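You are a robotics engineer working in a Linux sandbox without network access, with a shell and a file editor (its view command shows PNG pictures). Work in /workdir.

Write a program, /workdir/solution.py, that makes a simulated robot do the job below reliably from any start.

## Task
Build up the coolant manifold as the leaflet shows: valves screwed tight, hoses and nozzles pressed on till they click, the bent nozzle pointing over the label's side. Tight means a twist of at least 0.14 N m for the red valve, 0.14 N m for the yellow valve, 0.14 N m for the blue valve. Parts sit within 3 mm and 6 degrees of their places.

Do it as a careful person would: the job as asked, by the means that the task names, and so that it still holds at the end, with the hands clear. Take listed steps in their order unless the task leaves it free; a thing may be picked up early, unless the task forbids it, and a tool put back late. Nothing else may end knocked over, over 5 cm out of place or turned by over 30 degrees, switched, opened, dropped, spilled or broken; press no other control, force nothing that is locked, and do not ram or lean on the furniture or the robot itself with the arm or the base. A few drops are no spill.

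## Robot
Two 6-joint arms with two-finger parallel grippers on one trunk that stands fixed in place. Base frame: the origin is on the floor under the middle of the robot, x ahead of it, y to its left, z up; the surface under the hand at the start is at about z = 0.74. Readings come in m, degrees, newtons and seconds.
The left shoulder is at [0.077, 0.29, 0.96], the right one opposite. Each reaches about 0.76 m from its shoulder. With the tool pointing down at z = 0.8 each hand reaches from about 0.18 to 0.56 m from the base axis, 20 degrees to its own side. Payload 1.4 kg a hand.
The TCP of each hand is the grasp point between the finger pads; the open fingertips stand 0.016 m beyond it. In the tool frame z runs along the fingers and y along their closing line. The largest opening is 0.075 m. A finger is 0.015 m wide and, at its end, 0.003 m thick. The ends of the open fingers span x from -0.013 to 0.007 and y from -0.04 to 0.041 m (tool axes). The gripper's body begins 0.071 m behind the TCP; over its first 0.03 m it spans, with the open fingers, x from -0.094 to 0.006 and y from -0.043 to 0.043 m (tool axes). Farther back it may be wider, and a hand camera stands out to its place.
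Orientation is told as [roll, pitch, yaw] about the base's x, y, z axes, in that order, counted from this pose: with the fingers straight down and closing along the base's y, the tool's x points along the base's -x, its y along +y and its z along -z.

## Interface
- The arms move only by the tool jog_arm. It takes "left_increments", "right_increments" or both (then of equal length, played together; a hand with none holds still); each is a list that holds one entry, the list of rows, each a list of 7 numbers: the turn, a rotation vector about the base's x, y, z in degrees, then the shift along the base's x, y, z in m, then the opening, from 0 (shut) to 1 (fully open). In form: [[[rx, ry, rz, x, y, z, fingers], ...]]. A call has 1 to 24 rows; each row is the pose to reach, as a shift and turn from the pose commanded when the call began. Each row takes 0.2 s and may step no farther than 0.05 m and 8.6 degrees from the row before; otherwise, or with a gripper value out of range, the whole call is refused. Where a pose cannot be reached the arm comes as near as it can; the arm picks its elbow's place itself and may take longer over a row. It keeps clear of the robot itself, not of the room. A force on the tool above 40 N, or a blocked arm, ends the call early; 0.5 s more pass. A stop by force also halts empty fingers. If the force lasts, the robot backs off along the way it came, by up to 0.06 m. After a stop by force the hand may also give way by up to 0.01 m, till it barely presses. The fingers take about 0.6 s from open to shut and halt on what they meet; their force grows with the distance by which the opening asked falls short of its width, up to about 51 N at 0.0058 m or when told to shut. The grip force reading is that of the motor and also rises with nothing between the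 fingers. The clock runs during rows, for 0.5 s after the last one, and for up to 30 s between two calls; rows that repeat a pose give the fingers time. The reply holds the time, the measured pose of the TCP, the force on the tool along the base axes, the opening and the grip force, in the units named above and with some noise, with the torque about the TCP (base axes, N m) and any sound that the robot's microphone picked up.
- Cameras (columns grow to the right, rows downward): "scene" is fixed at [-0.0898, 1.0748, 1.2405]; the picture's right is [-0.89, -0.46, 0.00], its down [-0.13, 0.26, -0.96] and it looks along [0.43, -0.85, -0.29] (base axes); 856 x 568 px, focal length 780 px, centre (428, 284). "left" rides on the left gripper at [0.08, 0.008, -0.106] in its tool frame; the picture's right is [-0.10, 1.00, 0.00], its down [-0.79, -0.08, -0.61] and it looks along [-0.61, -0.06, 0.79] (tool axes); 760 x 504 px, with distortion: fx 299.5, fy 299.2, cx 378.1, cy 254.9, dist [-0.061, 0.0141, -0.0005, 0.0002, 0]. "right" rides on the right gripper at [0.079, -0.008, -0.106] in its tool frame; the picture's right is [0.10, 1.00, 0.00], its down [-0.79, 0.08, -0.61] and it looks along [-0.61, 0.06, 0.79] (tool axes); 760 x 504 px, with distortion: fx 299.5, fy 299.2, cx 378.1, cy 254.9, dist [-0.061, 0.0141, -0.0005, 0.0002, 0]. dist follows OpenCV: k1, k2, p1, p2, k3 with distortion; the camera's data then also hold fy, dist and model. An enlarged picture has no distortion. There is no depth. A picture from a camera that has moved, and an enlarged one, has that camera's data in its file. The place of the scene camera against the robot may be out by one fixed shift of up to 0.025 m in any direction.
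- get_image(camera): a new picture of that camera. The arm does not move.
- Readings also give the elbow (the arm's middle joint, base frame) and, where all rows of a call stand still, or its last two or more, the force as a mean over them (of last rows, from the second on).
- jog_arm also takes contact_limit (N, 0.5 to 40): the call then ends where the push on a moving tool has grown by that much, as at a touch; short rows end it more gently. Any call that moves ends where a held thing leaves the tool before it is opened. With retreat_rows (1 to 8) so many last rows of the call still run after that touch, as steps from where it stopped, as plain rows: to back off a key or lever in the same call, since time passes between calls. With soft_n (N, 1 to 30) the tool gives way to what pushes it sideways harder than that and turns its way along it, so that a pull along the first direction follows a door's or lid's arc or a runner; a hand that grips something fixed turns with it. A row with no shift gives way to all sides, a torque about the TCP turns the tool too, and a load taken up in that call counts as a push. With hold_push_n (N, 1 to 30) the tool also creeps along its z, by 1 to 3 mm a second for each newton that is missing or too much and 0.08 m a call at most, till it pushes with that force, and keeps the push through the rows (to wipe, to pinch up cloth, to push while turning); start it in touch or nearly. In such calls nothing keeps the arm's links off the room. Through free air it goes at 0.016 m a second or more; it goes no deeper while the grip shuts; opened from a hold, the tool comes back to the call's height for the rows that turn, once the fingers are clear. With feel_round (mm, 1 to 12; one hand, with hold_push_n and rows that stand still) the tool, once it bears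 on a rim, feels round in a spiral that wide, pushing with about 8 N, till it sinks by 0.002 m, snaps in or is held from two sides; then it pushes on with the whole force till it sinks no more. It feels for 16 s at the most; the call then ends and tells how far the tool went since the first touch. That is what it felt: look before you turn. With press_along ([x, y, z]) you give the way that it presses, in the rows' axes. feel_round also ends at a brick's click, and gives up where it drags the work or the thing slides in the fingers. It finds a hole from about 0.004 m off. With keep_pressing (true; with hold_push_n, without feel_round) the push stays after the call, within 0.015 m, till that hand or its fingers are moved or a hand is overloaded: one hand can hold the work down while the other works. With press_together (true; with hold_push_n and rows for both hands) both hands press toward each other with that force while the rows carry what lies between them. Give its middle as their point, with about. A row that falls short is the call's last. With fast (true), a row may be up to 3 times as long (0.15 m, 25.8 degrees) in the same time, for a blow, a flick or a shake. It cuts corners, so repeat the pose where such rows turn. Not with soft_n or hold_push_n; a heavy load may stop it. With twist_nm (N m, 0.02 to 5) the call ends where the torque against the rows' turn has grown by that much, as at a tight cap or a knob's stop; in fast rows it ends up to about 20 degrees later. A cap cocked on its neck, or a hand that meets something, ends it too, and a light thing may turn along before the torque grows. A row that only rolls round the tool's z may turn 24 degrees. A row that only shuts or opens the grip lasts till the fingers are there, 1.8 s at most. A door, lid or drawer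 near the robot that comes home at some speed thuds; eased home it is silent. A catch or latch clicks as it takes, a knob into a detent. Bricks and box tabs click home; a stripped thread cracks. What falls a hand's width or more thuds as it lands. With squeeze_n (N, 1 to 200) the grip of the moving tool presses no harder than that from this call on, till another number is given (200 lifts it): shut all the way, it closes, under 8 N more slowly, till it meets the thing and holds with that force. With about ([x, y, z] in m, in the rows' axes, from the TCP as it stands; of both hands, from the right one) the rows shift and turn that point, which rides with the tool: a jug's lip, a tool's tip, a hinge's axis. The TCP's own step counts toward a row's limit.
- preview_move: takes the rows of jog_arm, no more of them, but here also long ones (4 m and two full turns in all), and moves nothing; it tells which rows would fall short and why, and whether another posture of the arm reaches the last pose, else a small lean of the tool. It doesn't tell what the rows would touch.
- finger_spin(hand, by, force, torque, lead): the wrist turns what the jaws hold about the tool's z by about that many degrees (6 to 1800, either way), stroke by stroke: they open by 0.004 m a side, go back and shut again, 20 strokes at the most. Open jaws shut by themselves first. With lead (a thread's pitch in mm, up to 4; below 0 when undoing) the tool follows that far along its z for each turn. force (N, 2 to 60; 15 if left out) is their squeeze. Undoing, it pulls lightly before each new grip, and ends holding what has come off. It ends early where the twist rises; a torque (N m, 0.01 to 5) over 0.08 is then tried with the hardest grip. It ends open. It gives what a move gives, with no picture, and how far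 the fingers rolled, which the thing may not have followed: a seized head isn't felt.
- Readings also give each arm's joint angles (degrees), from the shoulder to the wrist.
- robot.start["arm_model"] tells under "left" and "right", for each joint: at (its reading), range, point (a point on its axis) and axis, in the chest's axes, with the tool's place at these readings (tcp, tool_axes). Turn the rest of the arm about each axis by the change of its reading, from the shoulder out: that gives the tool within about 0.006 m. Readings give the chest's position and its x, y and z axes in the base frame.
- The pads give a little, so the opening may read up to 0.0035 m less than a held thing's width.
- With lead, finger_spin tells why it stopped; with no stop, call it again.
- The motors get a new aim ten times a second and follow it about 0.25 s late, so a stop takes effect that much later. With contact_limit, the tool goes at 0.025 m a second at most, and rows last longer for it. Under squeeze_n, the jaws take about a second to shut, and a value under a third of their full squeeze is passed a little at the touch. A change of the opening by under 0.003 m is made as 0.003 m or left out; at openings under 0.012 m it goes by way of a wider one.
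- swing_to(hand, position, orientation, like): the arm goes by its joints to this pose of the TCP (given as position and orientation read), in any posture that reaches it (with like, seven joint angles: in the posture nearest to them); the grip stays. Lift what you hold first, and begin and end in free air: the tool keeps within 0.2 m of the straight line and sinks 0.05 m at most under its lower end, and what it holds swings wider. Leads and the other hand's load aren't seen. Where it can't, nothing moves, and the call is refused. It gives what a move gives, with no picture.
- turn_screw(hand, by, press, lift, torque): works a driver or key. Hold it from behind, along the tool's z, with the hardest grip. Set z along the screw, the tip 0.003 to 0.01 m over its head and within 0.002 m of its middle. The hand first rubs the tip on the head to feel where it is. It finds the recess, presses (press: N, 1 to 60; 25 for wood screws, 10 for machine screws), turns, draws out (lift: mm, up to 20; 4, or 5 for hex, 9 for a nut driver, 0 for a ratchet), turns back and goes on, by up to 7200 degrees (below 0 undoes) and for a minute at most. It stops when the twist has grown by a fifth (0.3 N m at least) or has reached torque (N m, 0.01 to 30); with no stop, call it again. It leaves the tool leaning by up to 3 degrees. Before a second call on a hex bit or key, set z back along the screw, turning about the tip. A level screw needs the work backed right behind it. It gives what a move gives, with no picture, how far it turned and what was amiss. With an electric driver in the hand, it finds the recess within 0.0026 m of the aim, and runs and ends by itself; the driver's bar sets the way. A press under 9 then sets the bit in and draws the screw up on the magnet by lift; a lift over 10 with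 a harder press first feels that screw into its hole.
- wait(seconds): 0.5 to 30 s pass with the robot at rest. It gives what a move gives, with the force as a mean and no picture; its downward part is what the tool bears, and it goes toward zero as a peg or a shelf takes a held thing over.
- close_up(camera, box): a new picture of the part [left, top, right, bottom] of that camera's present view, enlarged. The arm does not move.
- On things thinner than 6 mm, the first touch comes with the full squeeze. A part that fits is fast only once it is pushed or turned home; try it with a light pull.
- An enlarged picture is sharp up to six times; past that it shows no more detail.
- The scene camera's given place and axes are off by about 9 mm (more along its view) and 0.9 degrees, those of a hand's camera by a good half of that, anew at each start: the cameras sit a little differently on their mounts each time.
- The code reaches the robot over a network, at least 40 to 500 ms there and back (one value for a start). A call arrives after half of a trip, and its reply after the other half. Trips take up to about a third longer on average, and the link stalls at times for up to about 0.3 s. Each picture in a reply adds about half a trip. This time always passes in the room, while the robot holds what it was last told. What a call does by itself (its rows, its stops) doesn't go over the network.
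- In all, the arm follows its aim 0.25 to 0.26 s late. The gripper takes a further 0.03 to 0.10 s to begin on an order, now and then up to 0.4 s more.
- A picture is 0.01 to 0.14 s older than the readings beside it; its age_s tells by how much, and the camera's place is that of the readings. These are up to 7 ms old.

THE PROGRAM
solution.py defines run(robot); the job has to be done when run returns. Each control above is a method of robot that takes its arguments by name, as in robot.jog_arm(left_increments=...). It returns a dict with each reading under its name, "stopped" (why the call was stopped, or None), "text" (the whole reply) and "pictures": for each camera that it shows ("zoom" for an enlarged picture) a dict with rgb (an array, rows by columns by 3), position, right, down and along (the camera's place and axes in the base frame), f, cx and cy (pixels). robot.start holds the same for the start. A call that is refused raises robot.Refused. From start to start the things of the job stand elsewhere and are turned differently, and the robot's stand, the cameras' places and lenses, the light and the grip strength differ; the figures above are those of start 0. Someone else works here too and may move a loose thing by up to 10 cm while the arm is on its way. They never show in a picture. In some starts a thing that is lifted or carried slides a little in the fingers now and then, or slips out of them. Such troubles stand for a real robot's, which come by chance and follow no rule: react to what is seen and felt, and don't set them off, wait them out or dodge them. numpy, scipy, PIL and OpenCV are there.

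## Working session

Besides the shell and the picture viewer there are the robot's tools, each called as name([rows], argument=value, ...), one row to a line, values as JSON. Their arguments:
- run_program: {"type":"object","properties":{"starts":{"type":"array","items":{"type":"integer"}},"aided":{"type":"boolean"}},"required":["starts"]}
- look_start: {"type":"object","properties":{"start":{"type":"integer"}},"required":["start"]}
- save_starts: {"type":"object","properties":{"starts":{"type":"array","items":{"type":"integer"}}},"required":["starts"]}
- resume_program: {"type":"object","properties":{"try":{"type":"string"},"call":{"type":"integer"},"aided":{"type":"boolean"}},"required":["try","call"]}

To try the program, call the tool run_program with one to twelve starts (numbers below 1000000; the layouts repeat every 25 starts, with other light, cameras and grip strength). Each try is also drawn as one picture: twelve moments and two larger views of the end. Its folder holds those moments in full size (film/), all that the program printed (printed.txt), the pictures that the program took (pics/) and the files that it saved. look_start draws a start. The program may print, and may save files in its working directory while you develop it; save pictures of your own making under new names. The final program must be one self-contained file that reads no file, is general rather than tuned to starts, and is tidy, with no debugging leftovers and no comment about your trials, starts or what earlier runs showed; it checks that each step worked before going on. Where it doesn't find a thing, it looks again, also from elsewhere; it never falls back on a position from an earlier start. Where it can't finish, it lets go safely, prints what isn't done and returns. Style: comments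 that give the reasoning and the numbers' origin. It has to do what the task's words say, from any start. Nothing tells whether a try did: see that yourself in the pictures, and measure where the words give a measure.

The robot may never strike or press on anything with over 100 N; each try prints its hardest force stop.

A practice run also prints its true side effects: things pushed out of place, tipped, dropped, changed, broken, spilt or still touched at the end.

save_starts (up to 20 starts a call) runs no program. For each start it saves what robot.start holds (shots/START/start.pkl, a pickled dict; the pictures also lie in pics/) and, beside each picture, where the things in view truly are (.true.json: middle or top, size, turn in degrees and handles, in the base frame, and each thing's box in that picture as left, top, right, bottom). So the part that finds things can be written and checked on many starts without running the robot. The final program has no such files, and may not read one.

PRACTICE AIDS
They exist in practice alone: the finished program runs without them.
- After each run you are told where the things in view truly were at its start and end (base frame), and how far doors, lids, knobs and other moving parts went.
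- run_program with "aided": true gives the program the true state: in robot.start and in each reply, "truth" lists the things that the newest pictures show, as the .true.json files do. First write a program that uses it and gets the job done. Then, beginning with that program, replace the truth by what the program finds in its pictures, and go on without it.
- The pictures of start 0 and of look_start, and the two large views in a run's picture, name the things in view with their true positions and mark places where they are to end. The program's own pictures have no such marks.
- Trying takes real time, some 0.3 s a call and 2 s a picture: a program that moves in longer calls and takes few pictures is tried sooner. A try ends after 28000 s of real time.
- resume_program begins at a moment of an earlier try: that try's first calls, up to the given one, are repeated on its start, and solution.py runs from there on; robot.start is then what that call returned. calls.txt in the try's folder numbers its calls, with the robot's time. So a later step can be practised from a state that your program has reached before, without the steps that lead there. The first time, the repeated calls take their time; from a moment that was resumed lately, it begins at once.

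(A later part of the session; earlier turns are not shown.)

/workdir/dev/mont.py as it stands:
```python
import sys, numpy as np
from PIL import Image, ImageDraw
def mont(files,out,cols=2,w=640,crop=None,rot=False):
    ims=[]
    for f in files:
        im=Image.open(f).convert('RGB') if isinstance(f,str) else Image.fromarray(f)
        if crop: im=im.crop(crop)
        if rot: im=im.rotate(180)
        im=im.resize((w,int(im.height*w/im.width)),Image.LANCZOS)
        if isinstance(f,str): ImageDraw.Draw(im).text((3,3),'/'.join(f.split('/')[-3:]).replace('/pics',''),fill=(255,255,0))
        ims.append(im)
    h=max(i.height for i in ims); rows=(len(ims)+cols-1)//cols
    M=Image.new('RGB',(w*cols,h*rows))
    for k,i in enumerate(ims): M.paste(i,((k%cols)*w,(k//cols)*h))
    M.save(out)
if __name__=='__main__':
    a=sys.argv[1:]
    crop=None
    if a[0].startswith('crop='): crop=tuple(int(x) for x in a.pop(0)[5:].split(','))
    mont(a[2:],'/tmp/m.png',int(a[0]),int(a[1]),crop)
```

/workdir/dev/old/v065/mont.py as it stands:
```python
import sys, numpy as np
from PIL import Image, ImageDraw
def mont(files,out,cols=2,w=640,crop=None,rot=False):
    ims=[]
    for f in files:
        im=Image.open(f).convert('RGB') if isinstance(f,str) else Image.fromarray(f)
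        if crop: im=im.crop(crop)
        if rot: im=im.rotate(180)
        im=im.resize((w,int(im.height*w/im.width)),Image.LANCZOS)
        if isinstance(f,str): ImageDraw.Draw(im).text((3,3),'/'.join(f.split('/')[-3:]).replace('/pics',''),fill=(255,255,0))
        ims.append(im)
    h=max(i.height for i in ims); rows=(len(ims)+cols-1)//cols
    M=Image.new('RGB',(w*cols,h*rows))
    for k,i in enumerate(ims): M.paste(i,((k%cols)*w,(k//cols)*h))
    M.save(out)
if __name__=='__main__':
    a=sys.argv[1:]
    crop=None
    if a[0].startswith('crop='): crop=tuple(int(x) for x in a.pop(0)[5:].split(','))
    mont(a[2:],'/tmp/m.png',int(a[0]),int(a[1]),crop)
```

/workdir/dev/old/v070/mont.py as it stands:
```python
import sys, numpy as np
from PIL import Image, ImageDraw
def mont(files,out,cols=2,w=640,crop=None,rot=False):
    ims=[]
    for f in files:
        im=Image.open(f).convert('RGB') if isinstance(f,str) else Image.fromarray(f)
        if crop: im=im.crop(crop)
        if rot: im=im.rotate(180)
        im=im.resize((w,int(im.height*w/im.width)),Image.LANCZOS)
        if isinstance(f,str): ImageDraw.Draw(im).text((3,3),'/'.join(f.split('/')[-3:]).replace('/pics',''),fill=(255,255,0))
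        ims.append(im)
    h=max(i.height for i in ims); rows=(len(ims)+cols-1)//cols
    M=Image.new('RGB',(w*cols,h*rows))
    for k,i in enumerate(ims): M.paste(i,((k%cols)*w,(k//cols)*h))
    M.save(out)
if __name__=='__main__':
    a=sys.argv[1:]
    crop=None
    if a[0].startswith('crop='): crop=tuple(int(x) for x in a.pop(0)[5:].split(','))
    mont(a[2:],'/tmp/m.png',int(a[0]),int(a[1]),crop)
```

run_program(starts=[1100,1101,1104,1105,1108,1110,1112,1122])

```text
start 1100: the program ran to its end; ended at 1678 s after 844 calls; force stops 0; side effects: none; picture: runs/077_start1100/film.png
truly, at the start (base frame, m): red valve middle [0.535, 0.257, 0.753], turned -179.0 degrees; long jointed hose middle [0.586, -0.301, 0.798], turned -105.0 degrees; jet nozzle middle [0.587, 0.022, 0.748], turned -7.0 degrees; yellow valve middle [0.597, 0.369, 0.753], turned -52.0 degrees; short jointed hose middle [0.407, -0.34, 0.751], turned -60.0 degrees; fan nozzle middle [0.288, -0.252, 0.749], turned -90.0 degrees; blue valve middle [0.565, 0.169, 0.753], turned 63.0 degrees; medium jointed hose middle [0.43, -0.017, 0.751], turned -55.0 degrees; bent nozzle middle [0.586, -0.052, 0.749], turned 165.0 degrees; scrap tray middle [0.46, 0.56, 0.754], turned -90.0 degrees; valve block middle [0.47, 0.33, 0.748], turned -90.0 degrees; cone head middle [0.44, 0.72, 0.784], turned -90.0 degrees; hose board middle [0.602, -0.243, 0.751], turned -105.0 degrees
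truly, at the end (base frame, m): red valve middle [0.48, 0.145, 0.804], turned 88.0 degrees; long jointed hose middle [0.48, 0.145, 0.868], turned -53.0 degrees; jet nozzle middle [0.48, 0.145, 0.924], turned 74.0 degrees; yellow valve middle [0.48, 0.07, 0.804], turned 146.0 degrees; short jointed hose middle [0.48, 0.07, 0.852], turned -132.0 degrees; fan nozzle middle [0.48, 0.07, 0.891], turned 90.0 degrees; blue valve middle [0.48, -0.005, 0.804], turned -170.0 degrees; medium jointed hose middle [0.48, -0.005, 0.86], turned 111.0 degrees; bent nozzle middle [0.474, -0.005, 0.905], turned -91.0 degrees; scrap tray middle [0.46, 0.56, 0.754], turned -90.0 degrees; valve block middle [0.47, 0.33, 0.748], turned -90.0 degrees; cone head middle [0.44, 0.72, 0.784], turned -90.0 degrees; hose board middle [0.602, -0.24, 0.751], turned -105.0 degrees
Trying again: the medium hose is not where it was.
Trying again: the jet nozzle is not in the fingers.
Trying again: the jet nozzle is not in the fingers.
Trying again: the jet nozzle no longer stands on its seat.
Trying again: the fan nozzle is not in the fingers.
Trying again: the bent nozzle sits oddly in the fingers.
All nine parts are fitted and checked.

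start 1101: the program ran to its end; ended at 1223 s after 660 calls; force stops 0; side effects: none; picture: runs/077_start1101/film.png
truly, at the start (base frame, m): red valve middle [0.38, -0.048, 0.753], turned -149.0 degrees; long jointed hose middle [0.586, -0.424, 0.798], turned -97.0 degrees; jet nozzle middle [0.378, -0.147, 0.748], turned 92.0 degrees; yellow valve middle [0.616, 0.014, 0.753], turned 125.0 degrees; short jointed hose middle [0.555, -0.273, 0.755], turned -130.0 degrees; fan nozzle middle [0.39, -0.329, 0.749], turned -64.0 degrees; blue valve middle [0.437, 0.022, 0.753], turned -101.0 degrees; medium jointed hose middle [0.604, -0.204, 0.751], turned 153.0 degrees; bent nozzle middle [0.681, -0.457, 0.749], turned 130.0 degrees; scrap tray middle [0.51, 0.41, 0.754], turned -90.0 degrees; cone head middle [0.49, 0.57, 0.784], turned -90.0 degrees; valve block middle [0.52, 0.18, 0.748], turned -90.0 degrees; hose board middle [0.593, -0.365, 0.751], turned -97.0 degrees; rusty bearing middle [0.59, 0.58, 0.746], turned -90.0 degrees
truly, at the end (base frame, m): red valve middle [0.53, -0.005, 0.804], turned 174.0 degrees; long jointed hose middle [0.53, -0.005, 0.868], turned -86.0 degrees; jet nozzle middle [0.53, -0.005, 0.924], turned 139.0 degrees; yellow valve middle [0.53, -0.08, 0.804], turned -178.0 degrees; short jointed hose middle [0.53, -0.08, 0.852], turned 173.0 degrees; fan nozzle middle [0.53, -0.08, 0.891], turned 91.0 degrees; blue valve middle [0.53, -0.155, 0.804], turned 135.0 degrees; medium jointed hose middle [0.53, -0.155, 0.86], turned -155.0 degrees; bent nozzle middle [0.525, -0.155, 0.905], turned -90.0 degrees; cone head middle [0.49, 0.57, 0.784], turned -90.0 degrees; scrap tray middle [0.51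, 0.41, 0.754], turned -90.0 degrees; hose board middle [0.592, -0.365, 0.751], turned -97.0 degrees; rusty bearing middle [0.59, 0.58, 0.746], turned -90.0 degrees; valve block middle [0.52, 0.18, 0.748], turned -90.0 degrees
All nine parts are fitted and checked.

start 1104: the program ran to its end; ended at 1630 s after 775 calls; force stops 0; side effects: none; picture: runs/077_start1104/film.png
truly, at the start (base frame, m): red valve middle [0.62, -0.205, 0.753], turned -20.0 degrees; long jointed hose middle [0.638, -0.405, 0.798], turned -91.0 degrees; jet nozzle middle [0.538, -0.293, 0.748], turned -85.0 degrees; yellow valve middle [0.577, 0.006, 0.753], turned -149.0 degrees; short jointed hose middle [0.449, -0.011, 0.751], turned -62.0 degrees; fan nozzle middle [0.511, -0.489, 0.749], turned -26.0 degrees; blue valve middle [0.36, 0.171, 0.753], turned 141.0 degrees; medium jointed hose middle [0.683, -0.375, 0.76], turned 44.0 degrees; bent nozzle middle [0.462, -0.133, 0.749], turned 104.0 degrees; valve block middle [0.52, 0.18, 0.748], turned -90.0 degrees
truly, at the end (base frame, m): red valve middle [0.53, -0.005, 0.804], turned -141.0 degrees; long jointed hose middle [0.53, -0.005, 0.868], turned -55.0 degrees; jet nozzle middle [0.53, -0.005, 0.924], turned -133.0 degrees; yellow valve middle [0.53, -0.08, 0.804], turned 75.0 degrees; short jointed hose middle [0.53, -0.08, 0.852], turned -149.0 degrees; fan nozzle middle [0.53, -0.08, 0.891], turned 91.0 degrees; blue valve middle [0.53, -0.155, 0.804], turned 179.0 degrees; medium jointed hose middle [0.53, -0.155, 0.86], turned 120.0 degrees; bent nozzle middle [0.525, -0.155, 0.905], turned -89.0 degrees; cone head middle [0.49, 0.57, 0.784], turned -90.0 degrees; scrap tray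 middle [0.51, 0.41, 0.754], turned -90.0 degrees; rusty bearing middle [0.59, 0.58, 0.746], turned -90.0 degrees; valve block middle [0.52, 0.18, 0.748], turned -90.0 degrees
Trying again: the yellow valve is harder to take than it seemed.
Trying again: the long hose is not where it was.
Trying again: the long hose lies otherwise than it seemed to.
Trying again: the long hose is not where it was.
Trying again: the long hose is not where it was.
Trying again: the long hose lies otherwise than it seemed to.
Trying again: the long hose is not where it was.
Trying again: the long hose is not where it was.
Trying again: the long hose is not where it was.
Trying again: the medium hose is not where it was.
All nine parts are fitted and checked.

start 1105: the program ran to its end; ended at 1241 s after 690 calls; force stops 0; side effects: none; picture: runs/077_start1105/film.png
truly, at the start (base frame, m): red valve middle [0.386, 0.048, 0.753], turned 46.0 degrees; long jointed hose middle [0.6, -0.399, 0.798], turned -86.0 degrees; jet nozzle middle [0.555, -0.189, 0.748], turned -36.0 degrees; yellow valve middle [0.381, 0.184, 0.753], turned 40.0 degrees; short jointed hose middle [0.493, -0.278, 0.751], turned 45.0 degrees; fan nozzle middle [0.7, -0.328, 0.749], turned 162.0 degrees; blue valve middle [0.384, -0.068, 0.753], turned 169.0 degrees; medium jointed hose middle [0.558, -0.461, 0.751], turned 9.0 degrees; bent nozzle middle [0.595, -0.103, 0.749], turned 169.0 degrees; valve block middle [0.47, 0.18, 0.748], turned -90.0 degrees
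truly, at the end (base frame, m): red valve middle [0.48, -0.005, 0.804], turned 64.0 degrees; long jointed hose middle [0.48, -0.005, 0.868], turned -67.0 degrees; jet nozzle middle [0.48, -0.005, 0.924], turned 155.0 degrees; yellow valve middle [0.48, -0.08, 0.804], turned -174.0 degrees; short jointed hose middle [0.48, -0.08, 0.852], turned -141.0 degrees; fan nozzle middle [0.48, -0.08, 0.891], turned -90.0 degrees; blue valve middle [0.48, -0.155, 0.804], turned 122.0 degrees; medium jointed hose middle [0.48, -0.155, 0.86], turned -149.0 degrees; bent nozzle middle [0.474, -0.155, 0.905], turned -90.0 degrees; scrap tray middle [0.46, 0.41, 0.754], turned -90.0 degrees; hose board middle [0.594, -0.338, 0.751], turned -87.0 degrees; valve block middle [0.47, 0.18, 0.748], turned -90.0 degrees
Trying again: the fan nozzle is harder to take than it seemed.
All nine parts are fitted and checked.

start 1108: the program ran to its end; ended at 1426 s after 769 calls; force stops 0; side effects: none; picture: runs/077_start1108/film.png
truly, at the start (base frame, m): red valve middle [0.585, 0.248, 0.753], turned -75.0 degrees; long jointed hose middle [0.558, -0.319, 0.798], turned -90.0 degrees; jet nozzle middle [0.374, -0.038, 0.748], turned 118.0 degrees; yellow valve middle [0.536, -0.035, 0.753], turned -119.0 degrees; short jointed hose middle [0.648, -0.366, 0.751], turned -121.0 degrees; fan nozzle middle [0.596, -0.124, 0.749], turned 51.0 degrees; blue valve middle [0.521, 0.086, 0.753], turned 134.0 degrees; medium jointed hose middle [0.45, -0.436, 0.751], turned 143.0 degrees; bent nozzle middle [0.407, -0.272, 0.749], turned -174.0 degrees; valve block middle [0.47, 0.23, 0.748], turned -90.0 degrees; hose board middle [0.558, -0.259, 0.751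], turned -90.0 degrees
truly, at the end (base frame, m): red valve middle [0.48, 0.045, 0.804], turned 162.0 degrees; long jointed hose middle [0.48, 0.045, 0.868], turned -40.0 degrees; jet nozzle middle [0.48, 0.045, 0.924], turned -137.0 degrees; yellow valve middle [0.48, -0.03, 0.804], turned 143.0 degrees; short jointed hose middle [0.48, -0.03, 0.852], turned -12.0 degrees; fan nozzle middle [0.48, -0.03, 0.891], turned 89.0 degrees; blue valve middle [0.48, -0.105, 0.804], turned 170.0 degrees; medium jointed hose middle [0.48, -0.105, 0.86], turned -162.0 degrees; bent nozzle middle [0.475, -0.105, 0.905], turned -91.0 degrees; scrap tray middle [0.46, 0.46, 0.754], turned -90.0 degrees; cone head middle [0.44, 0.62, 0.784], turned -90.0 degrees; valve block middle [0.47, 0.23, 0.748], turned -90.0 degrees; rusty bearing middle [0.54, 0.63, 0.746], turned -90.0 degrees; hose board middle [0.555, -0.258, 0.751], turned -91.0 degrees
Trying again: the fingers missed the fan nozzle.
Trying again: the short hose is not where it was.
Trying again: the bent nozzle sits oddly in the fingers.
All nine parts are fitted and checked.

start 1110: the program ran to its end; ended at 1548 s after 703 calls; force stops 0; side effects: none; picture: runs/077_start1110/film.png
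truly, at the start (base frame, m): red valve middle [0.542, 0.148, 0.753], turned -55.0 degrees; long jointed hose middle [0.573, -0.403, 0.798], turned -83.0 degrees; jet nozzle middle [0.753, -0.213, 0.748], turned -150.0 degrees; yellow valve middle [0.527, -0.073, 0.753], turned 153.0 degrees; short jointed hose middle [0.406, 0.047, 0.751], turned 137.0 degrees; fan nozzle middle [0.593, -0.161, 0.749], turned 79.0 degrees; blue valve middle [0.322, 0.047, 0.753], turned 116.0 degrees; medium jointed hose middle [0.443, -0.305, 0.751], turned 88.0 degrees; bent nozzle middle [0.571, -0.005, 0.749], turned -60.0 degrees; valve block middle [0.47, 0.23, 0.748], turned -90.0 degrees; hose board middle [0.565, -0.344, 0.751], turned -83.0 degrees
truly, at the end (base frame, m): red valve middle [0.48, 0.045, 0.804], turned 137.0 degrees; long jointed hose middle [0.48, 0.045, 0.868], turned 5.0 degrees; jet nozzle middle [0.48, 0.045, 0.924], turned 73.0 degrees; yellow valve middle [0.48, -0.03, 0.804], turned 179.0 degrees; short jointed hose middle [0.48, -0.03, 0.852], turned 149.0 degrees; fan nozzle middle [0.48, -0.03, 0.891], turned 91.0 degrees; blue valve middle [0.48, -0.105, 0.804], turned 162.0 degrees; medium jointed hose middle [0.48, -0.105, 0.86], turned -149.0 degrees; bent nozzle middle [0.475, -0.105, 0.905], turned -90.0 degrees; scrap tray middle [0.46, 0.46, 0.754], turned -90.0 degrees; hose board middle [0.565, -0.344, 0.751], turned -83.0 degrees; valve block middle [0.47, 0.23, 0.748], turned -90.0 degrees; rusty bearing middle [0.54, 0.63, 0.746], turned -90.0 degrees
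Trying again: the bent nozzle sits oddly in the fingers.
All nine parts are fitted and checked.

start 1112: the program ran to its end; ended at 1362 s after 675 calls; force stops 0; side effects: none; picture: runs/077_start1112/film.png
truly, at the start (base frame, m): red valve middle [0.327, 0.057, 0.753], turned -28.0 degrees; long jointed hose middle [0.58, -0.36, 0.798], turned -90.0 degrees; jet nozzle middle [0.679, -0.255, 0.748], turned -26.0 degrees; yellow valve middle [0.608, 0.297, 0.753], turned 22.0 degrees; short jointed hose middle [0.444, 0.045, 0.751], turned 90.0 degrees; fan nozzle middle [0.511, -0.466, 0.749], turned 3.0 degrees; blue valve middle [0.589, 0.126, 0.753], turned 175.0 degrees; medium jointed hose middle [0.571, -0.016, 0.751], turned 13.0 degrees; bent nozzle middle [0.407, -0.148, 0.749], turned 178.0 degrees; valve block middle [0.47, 0.23, 0.748], turned -90.0 degrees; hose board middle [0.58, -0.3, 0.751], turned -90.0 degrees; scrap tray middle [0.46, 0.46, 0.754], turned -90.0 degrees
truly, at the end (base frame, m): red valve middle [0.48, 0.045, 0.804], turned 104.0 degrees; long jointed hose middle [0.48, 0.045, 0.868], turned -61.0 degrees; jet nozzle middle [0.48, 0.045, 0.924], turned -113.0 degrees; yellow valve middle [0.48, -0.03, 0.804], turned 93.0 degrees; short jointed hose middle [0.48, -0.03, 0.852], turned 113.0 degrees; fan nozzle middle [0.48, -0.03, 0.891], turned 90.0 degrees; blue valve middle [0.48, -0.105, 0.804], turned -145.0 degrees; medium jointed hose middle [0.48, -0.105, 0.86], turned -142.0 degrees; bent nozzle middle [0.474, -0.105, 0.905], turned -91.0 degrees; scrap tray middle [0.46, 0.46, 0.754], turned -90.0 degrees; cone head middle [0.44, 0.62, 0.784], turned -90.0 degrees; valve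 block middle [0.47, 0.23, 0.748], turned -90.0 degrees; rusty bearing middle [0.54, 0.63, 0.746], turned -90.0 degrees; hose board middle [0.579, -0.3, 0.751], turned -90.0 degrees
Trying again: the short hose does not come up.
Trying again: the short hose is not where it was.
Trying again: the bent nozzle is harder to take than it seemed.
All nine parts are fitted and checked.

start 1122: the program ran to its end; ended at 1247 s after 669 calls; force stops 0; side effects: none; picture: runs/077_start1122/film.png
truly, at the start (base frame, m): red valve middle [0.571, 0.153, 0.753], turned -175.0 degrees; long jointed hose middle [0.656, -0.282, 0.798], turned -55.0 degrees; jet nozzle middle [0.411, -0.187, 0.748], turned -60.0 degrees; yellow valve middle [0.359, -0.027, 0.753], turned -153.0 degrees; short jointed hose middle [0.376, 0.056, 0.751], turned -115.0 degrees; fan nozzle middle [0.431, 0.076, 0.75], turned 57.0 degrees; blue valve middle [0.57, 0.268, 0.753], turned 87.0 degrees; medium jointed hose middle [0.526, 0.005, 0.751], turned -102.0 degrees; bent nozzle middle [0.386, 0.182, 0.749], turned 29.0 degrees; valve block middle [0.47, 0.33, 0.748], turned -90.0 degrees; hose board middle [0.621, -0.233, 0.751], turned -55.0 degrees; scrap tray middle [0.46, 0.56, 0.754], turned -90.0 degrees
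truly, at the end (base frame, m): red valve middle [0.48, 0.145, 0.804], turned -178.0 degrees; long jointed hose middle [0.48, 0.145, 0.868], turned -11.0 degrees; jet nozzle middle [0.481, 0.145, 0.924], turned -123.0 degrees; yellow valve middle [0.48, 0.07, 0.804], turned -162.0 degrees; short jointed hose middle [0.48, 0.07, 0.852], turned -150.0 degrees; fan nozzle middle [0.481, 0.07, 0.892], turned 90.0 degrees; blue valve middle [0.48, -0.005, 0.804], turned -157.0 degrees; medium jointed hose middle [0.48, -0.005, 0.86], turned 163.0 degrees; bent nozzle middle [0.475, -0.005, 0.905], turned -90.0 degrees; scrap tray middle [0.46, 0.56, 0.754], turned -90.0 degrees; valve block middle [0.47, 0.33, 0.748], turned -90.0 degrees; cone head middle [0.44, 0.72, 0.784], turned -90.0 degrees
All nine parts are fitted and checked.
```

```bash
cd /workdir/runs/077_start1104; sed -n '/next long hose/,/put medium/p' out.txt | grep -v "^\[[0-9]* [0-9]*s\]   \(at\|seat\|down\|leg\)" | cut -c1-210 | head -90
```

```text
[315 740s] next long hose None 15
[315 740s] aside long hose 14.7 14.4
[316 751s] travel missed [-0.53  1.04 -1.28  0.59  0.56 -0.3 ] [-3.   0.5  0.1]
[319 753s] doubt [0.95 0.27 1.  ]
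[319 753s] sight long hose False [0.95 0.27 1.  ] [ 2.4 -6.1  1.8] tilt 86 z 752.7
[319 753s] TROUBLE the long hose is not where it was
[333 792s] travel missed [-0.56 -0.   -0.4  -0.73 -0.06 -0.09] [-0.4  0.5 -0.9]
[336 794s] found long hose [ 679.41 -361.97  760.89] [ 50.11 196.51   9.96] [  0.65   0.77 284.53] tilt 113
[336 794s] next long hose None 15
[336 794s] aside long hose 20.9 27.4
[339 810s] doubt [0.77 0.41 0.74]
[339 810s] sight long hose True [0.83 0.62 0.75] [-3.2 -5.9  1.6] tilt 63 z 762.5
[339 810s] TROUBLE the long hose lies otherwise than it seemed to
[339 810s] next long hose None 15
[339 810s] aside long hose None 29.4
[341 819s] doubt [0.51 0.43 1.  ]
[341 819s] sight long hose False [0.51 0.43 1.  ] [-5.7  2.2  1.2] tilt 68 z 763.7
[341 819s] TROUBLE the long hose is not where it was
[356 855s] found long hose [ 665.82 -368.95  765.8 ] [-10.36  -1.08   3.29] [  0.74   0.85 296.41] tilt 67
[356 855s] next long hose None 15
[356 855s] aside long hose 48.0 14.8
[359 868s] doubt [0.78 0.56 0.77]
[359 868s] sight long hose False [0.79 0.54 0.77] [ 8.1  1.2 -2.2] tilt 65 z 763.6
[359 868s] TROUBLE the long hose is not where it was
[374 906s] found long hose [ 676.12 -363.89  760.97] [10.3   5.05 -4.83] [  0.64   0.75 248.21] tilt 114
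[374 906s] next long hose None 15
[374 906s] aside long hose 20.2 32.5
[377 918s] doubt [0.79 0.39 0.73]
[377 918s] sight long hose True [0.81 0.66 0.76] [-1.1 -4.9  3.5] tilt 63 z 764.5
[377 918s] TROUBLE the long hose lies otherwise than it seemed to
[377 918s] next long hose None 15
[377 918s] aside long hose None 26.8
[379 926s] doubt [0.79 0.57 1.  ]
[379 926s] sight long hose True [0.79 0.57 1.  ] [ 4.9  5.5 -9.2] tilt 64 z 755.3
[379 926s] drag long hose right 30.7 [-9.73  7.02  0.  ] q [  6.  73.  62.  -3.  33. -64.]
[382 933s]   bears [-2.9 -0.1 -1.6] [-1.9 -1.1  4.2]
[383 934s]   pulled [-8.1  4.6  0.5] [3.5 0.1 0.5]
[385 936s] doubt [0.78 0.43 0.85]
[385 936s] sight long hose True [0.78 0.79 0.62] [  4.  -28.2  -3.4] tilt 82 z 751.8
[385 936s] next long hose None 15
[385 936s] aside long hose 28.4 24.0
[387 944s] sight long hose True [0.78 0.89 1.  ] [ 0.1 -5.3  0.2] tilt 81 z 752.0
[387 944s] TROUBLE the long hose is not where it was
[402 982s] found long hose [ 670.77 -381.94  766.29] [-6.31  4.62 14.44] [  0.75   0.61 146.69] tilt 66
[402 982s] next long hose None 15
[402 982s] aside long hose 51.5 24.4
[405 996s] sight long hose True [0.86 0.71 0.53] [  6.5  -6.2 -13.5] tilt 82 z 752.8
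[405 996s] drag long hose right 24.5 [-9.44  7.41  0.  ] q [  4.  73.  61.  -2.  34. -63.]
[408 1001s]   bears [-2.7 -0.1 -3.3] [-0.1  0.1  2.8]
[409 1003s]   pulled [-7.5  6.1 -1.8] [ 3.8 -0.3 -0.1]
[411 1004s] sight long hose True [0.86 0.71 0.53] [ 4.4 -1.4 -1.2] tilt 82 z 751.6
[411 1004s] next long hose None 15
[411 1004s] aside long hose 26.2 28.5
[413 1013s] sight long hose True [0.8  0.92 0.98] [-1.1 -4.7  0.7] tilt 81 z 752.2
[413 1013s] TROUBLE the long hose is not where it was
[428 1049s] found long hose [ 667.78 -381.17  766.26] [-7.3   3.15 14.7 ] [  0.77   0.73 203.71] tilt 66
[428 1049s] next long hose None 15
[428 1049s] aside long hose 47.5 24.6
[431 1062s] doubt [0.82 0.66 0.55]
[431 1062s] sight long hose True [0.8  0.71 0.56] [ 5.5 -2.9 -9.1] tilt 76 z 757.2
[431 1062s] drag long hose right 27.9 [-9.48  7.36  0.  ] q [  5.  76.  55.   1.  34. -63.]
[434 1068s]   bears [-2.1 -0.4 -4.8] [ 2.2 -0.3  2.4]
[435 1070s]   pulled [-8.   8.9 -2.4] [ 3.6  0.6 -0.6]
[437 1071s] sight long hose True [0.77 0.75 0.68] [ 6.  -1.3 -5.2] tilt 81 z 752.0
[437 1071s] next long hose None 15
[437 1071s] aside long hose 27.5 38.0
[439 1079s] doubt [0.61 0.66 0.78]
[439 1079s] sight long hose True [0.61 0.66 0.78] [-0.7 -5.7  0.7] tilt 81 z 752.7
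[439 1079s] pick long hose right cost 30.1 gap 0.036 slant -30 lean 55 skew 0 q [ -1.  79.  37.  27.   8. -43.]
[447 1092s]   bears [-3.6  0.7 -2.6] [-4.3  0.5  3.4]
[452 1098s]   shut 0.021 0.022 [-5.   1.2 -4.8] [-0.4  0.2  3.5]
[453 1101s] lay long hose [ 420.   -320.    751.01] heading 105 q [  2.  37. 114.  22.  34.  74.]
[457 1114s]   laid [-0.4  0.5  2.1] [-0.1 -0.7  2.4]
[460 1118s] next long hose 1.7 27
[463 1126s] sight long hose True [0.78 0.9  1.  ] [ 1.4 -9.2  1.5] tilt 90 z 752.5
[463 1126s] TROUBLE the long hose is not where it was
[471 1144s] found long hose [ 617.53 -394.28  797.34] [198.47 -73.48  46.34] [  0.75   0.99 538.83] tilt 1
[471 1144s] next long hose 6.2 15
[473 1151s] doubt [0.62 0.71 0.33]
[473 1151s] sight long hose False [0.64 0.72 0.32] [ 43.8  -9.5 -44.7] tilt 91 z 752.6
[473 1151s] pick long hose right cost 6.2 gap 0.036 slant 0 lean 45 skew 0 q [-9. 50. 88. -2.  1.  0.]
[477 1158s]   shut 0.0211 0.022 [-0.8 -0.5 -0.7] [-0.5 -0.1  0.9]
[479 1160s] held long hose 0.95 [ 1.6  0.1 -0.5 -4.6  7.8  0. ] gap 0.0211
[479 1160s] put long hose [0.13] [40.]
[483 1168s] held long hose 0.91 [-0.2 -0.  -0.   0.1  0.  -0. ] gap 0.0211
[487 1173s] held long hose 0.9 [-0.1  0.  -0.  -0.1  0.  -0. ] gap 0.0211
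[493 1179s]   in? [-0.54 -0.48  1.52]
[495 1182s] above long hose right 25.0 35.0 -5.0 70.0
[497 1184s] gauge [0.93 0.79 1.  ] [-0.3 -0.1  0.7] [-0.1  0.1  0.6] tilt 1.8 turn 39.5
[500 1189s]   shut 0.021 turn 0.0 [ 0.41 -0.35  0.52]
```

View /workdir/runs/077_start1104/film.png

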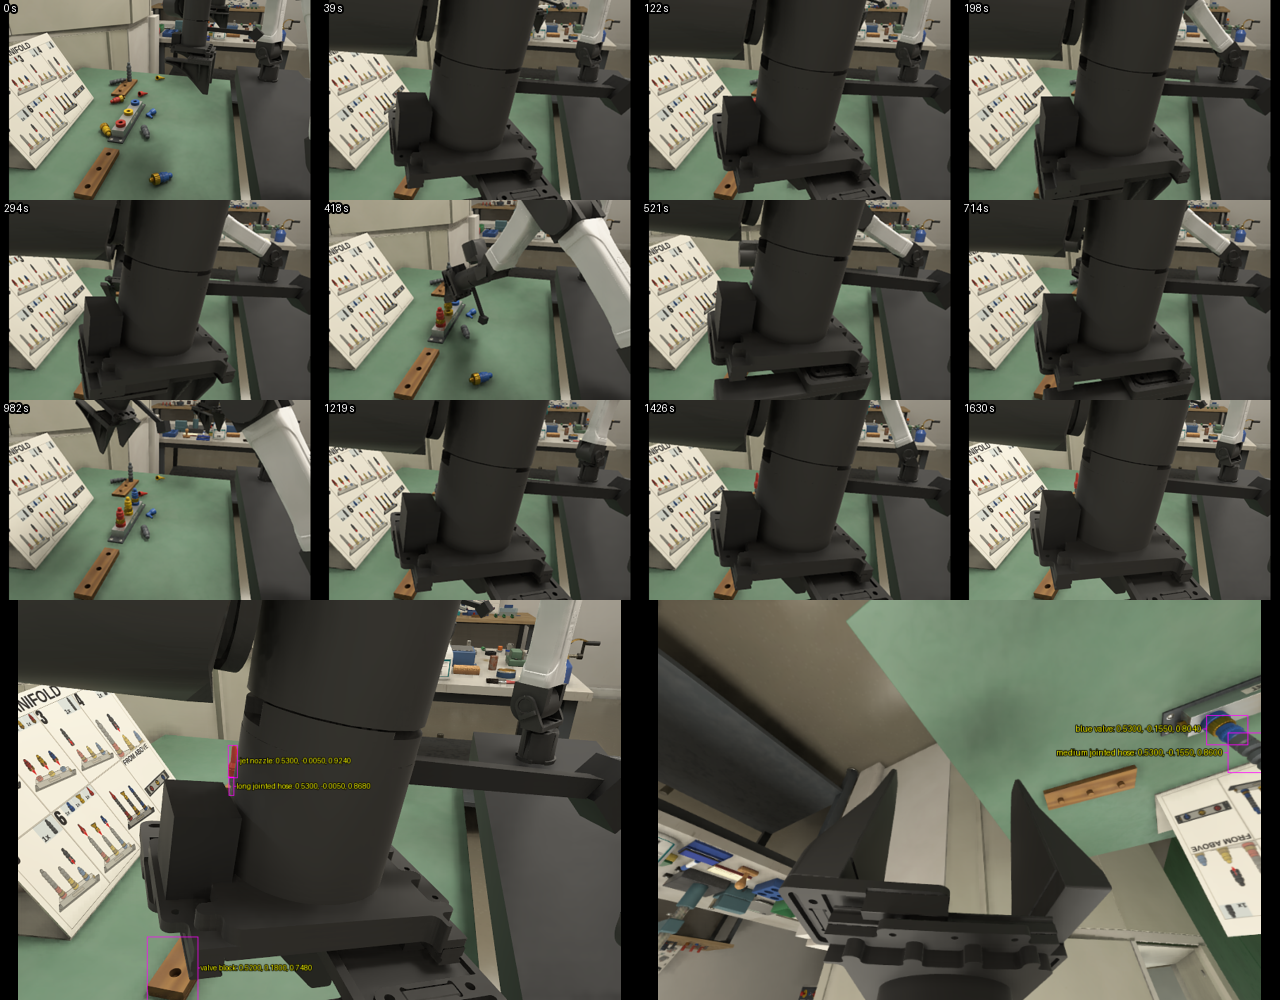

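```bash
cd /workdir/runs/077_start1104; head -12 out.txt | cut -c1-200; ls | grep -v "^ck_" | tr '\n' ' ' | cut -c1-3000; cd pics; python3 /workdir/dev/mont.py 3 660 $(ls *_right.png | sed -n 2,7p)
```

```text
[49 68s] rss 364
[49 68s] early yellow valve 14.19461010375423 23.125512701946732
[49 68s] aside yellow valve 14.2 10.6
[51 102s] sight yellow valve True [0.71 0.87 0.88] [ 6.6 -2.7 -3.1] tilt 96 z 750.5
[51 102s] TROUBLE the yellow valve is harder to take than it seemed
[51 102s] early yellow valve 8.66801584924673 20.10486489538959
[51 102s] aside yellow valve 8.7 8.6
[53 128s] travel missed [-0.58  0.42  0.18  0.11  0.32 -0.03] [-1.2 -0.2  1. ]
[56 130s] sight yellow valve True [0.77 0.97 0.94] [ 1.8  0.8 -0.3] tilt 96 z 750.3
[56 130s] drag yellow valve left 7.9 [-30.57  51.63   0.  ] q [-21.  70.  61.  12.  25. -61.]
[57 132s] travel missed [-0.32  0.17  0.95 -0.09 -0.06 -0.09] [ 0.4 -0.4  0.8]
[60 136s]   down [-0.  -2.9 14.3] [-1.6  0.8  0.8]
calls.txt d051_sight.pkl d056_sight.pkl d064_sight.pkl d067_sight.pkl d082_sight.pkl d089_held.pkl d095_held.pkl d095_seat.pkl d098_held.pkl d098_seat.pkl d103_seat.pkl d107_gauge.pkl d107_seat.pkl d142_gauge.pkl d142_seat.pkl d148_sight.pkl d163_sight.pkl d169_held.pkl d175_held.pkl d175_seat.pkl d178_held.pkl d178_seat.pkl d184_seat.pkl d189_held.pkl d189_seat.pkl d194_seat.pkl d200_gauge.pkl d200_seat.pkl d203_gauge.pkl d203_seat.pkl d242_gauge.pkl d242_seat.pkl d247_sight.pkl d253_held.pkl d259_held.pkl d259_seat.pkl d261_held.pkl d261_seat.pkl d266_seat.pkl d272_gauge.pkl d272_seat.pkl d276_gauge.pkl d276_seat.pkl d314_gauge.pkl d314_seat.pkl d319_sight.pkl d321_search.pkl d323_search.pkl d325_search.pkl d327_search.pkl d329_search.pkl d331_search.pkl d336_search.pkl d339_sight.pkl d341_sight.pkl d343_search.pkl d345_search.pkl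 d347_search.pkl d349_search.pkl d351_search.pkl d353_search.pkl d356_search.pkl d359_sight.pkl d361_search.pkl d363_search.pkl d365_search.pkl d367_search.pkl d369_search.pkl d371_search.pkl d374_search.pkl d377_sight.pkl d379_sight.pkl d385_sight.pkl d387_sight.pkl d389_search.pkl d391_search.pkl d393_search.pkl d395_search.pkl d397_search.pkl d399_search.pkl d402_search.pkl d405_sight.pkl d411_sight.pkl d413_sight.pkl d415_search.pkl d417_search.pkl d419_search.pkl d421_search.pkl d423_search.pkl d425_search.pkl d428_search.pkl d431_sight.pkl d437_sight.pkl d439_sight.pkl d463_sight.pkl d465_search.pkl d467_search.pkl d469_search.pkl d471_search.pkl d473_sight.pkl d479_held.pkl d483_held.pkl d483_seat.pkl d487_held.pkl d487_seat.pkl d493_seat.pkl d497_gauge.pkl d497_seat.pkl d505_gauge.pkl d505_seat.pkl d509_sight.pkl d515_held.pkl d520_held.pkl d520_seat.pkl d524_held.pkl d524_seat.pkl d530_seat.pkl d535_gauge.pkl d535_seat.pkl d539_gauge.pkl d539_seat.pkl d548_gauge.pkl d548_seat.pkl d551_sight.pkl d553_search.pkl d555_search.pkl d557_sight.pkl d564_held.pkl d567_held.pkl d567_seat.pkl d569_held.pkl d569_seat.pkl d575_seat.pkl d580_gauge.pkl d580_seat.pkl d584_gauge.pkl d584_seat.pkl d592_gauge.pkl d592_seat.pkl d596_sight.pkl d610_held.pkl d615_held.pkl d615_seat.pkl d618_held.pkl d618_seat.pkl d623_seat.pkl d628_gauge.pkl d628_seat.pkl d632_sight.pkl d650_sight.pkl d657_held.pkl d660_held.pkl d660_seat.pkl d664_held.pkl d664_seat.pkl d668_seat.pkl d675_gauge.pkl d675_seat.pkl d679_gauge.pkl d679_seat.pkl d687_gauge.pkl d687_seat.pkl d691_sight.pkl d709_sight.pkl d721_held.pkl d724_held.pkl d724_seat.pkl d726_held.pkl d726_seat.pkl d730_seat.pkl d737_gauge.pkl d737_seat.pkl d740_gauge.pkl d740_seat.pkl d748_gauge.pkl d748_seat.pkl d752_gauge.pkl d752_seat.pkl d755_gauge.pkl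 d755_seat.pkl d762_gauge.pkl d762_seat.pkl d767_gauge.pkl d767_seat.pkl d770_gauge.pkl d770_seat.pkl d773_gauge.pkl d773_seat.pkl film film.png lags.txt out.txt pics printed.txt replies.txt solution.py v051_sight.jpg v056_sight.jpg v064_sight.jpg v067_sight.jpg v082_sight.jpg v089_held.jpg v095_held.jpg v095_seat.jpg v098_held.jpg v098_seat.jp
```

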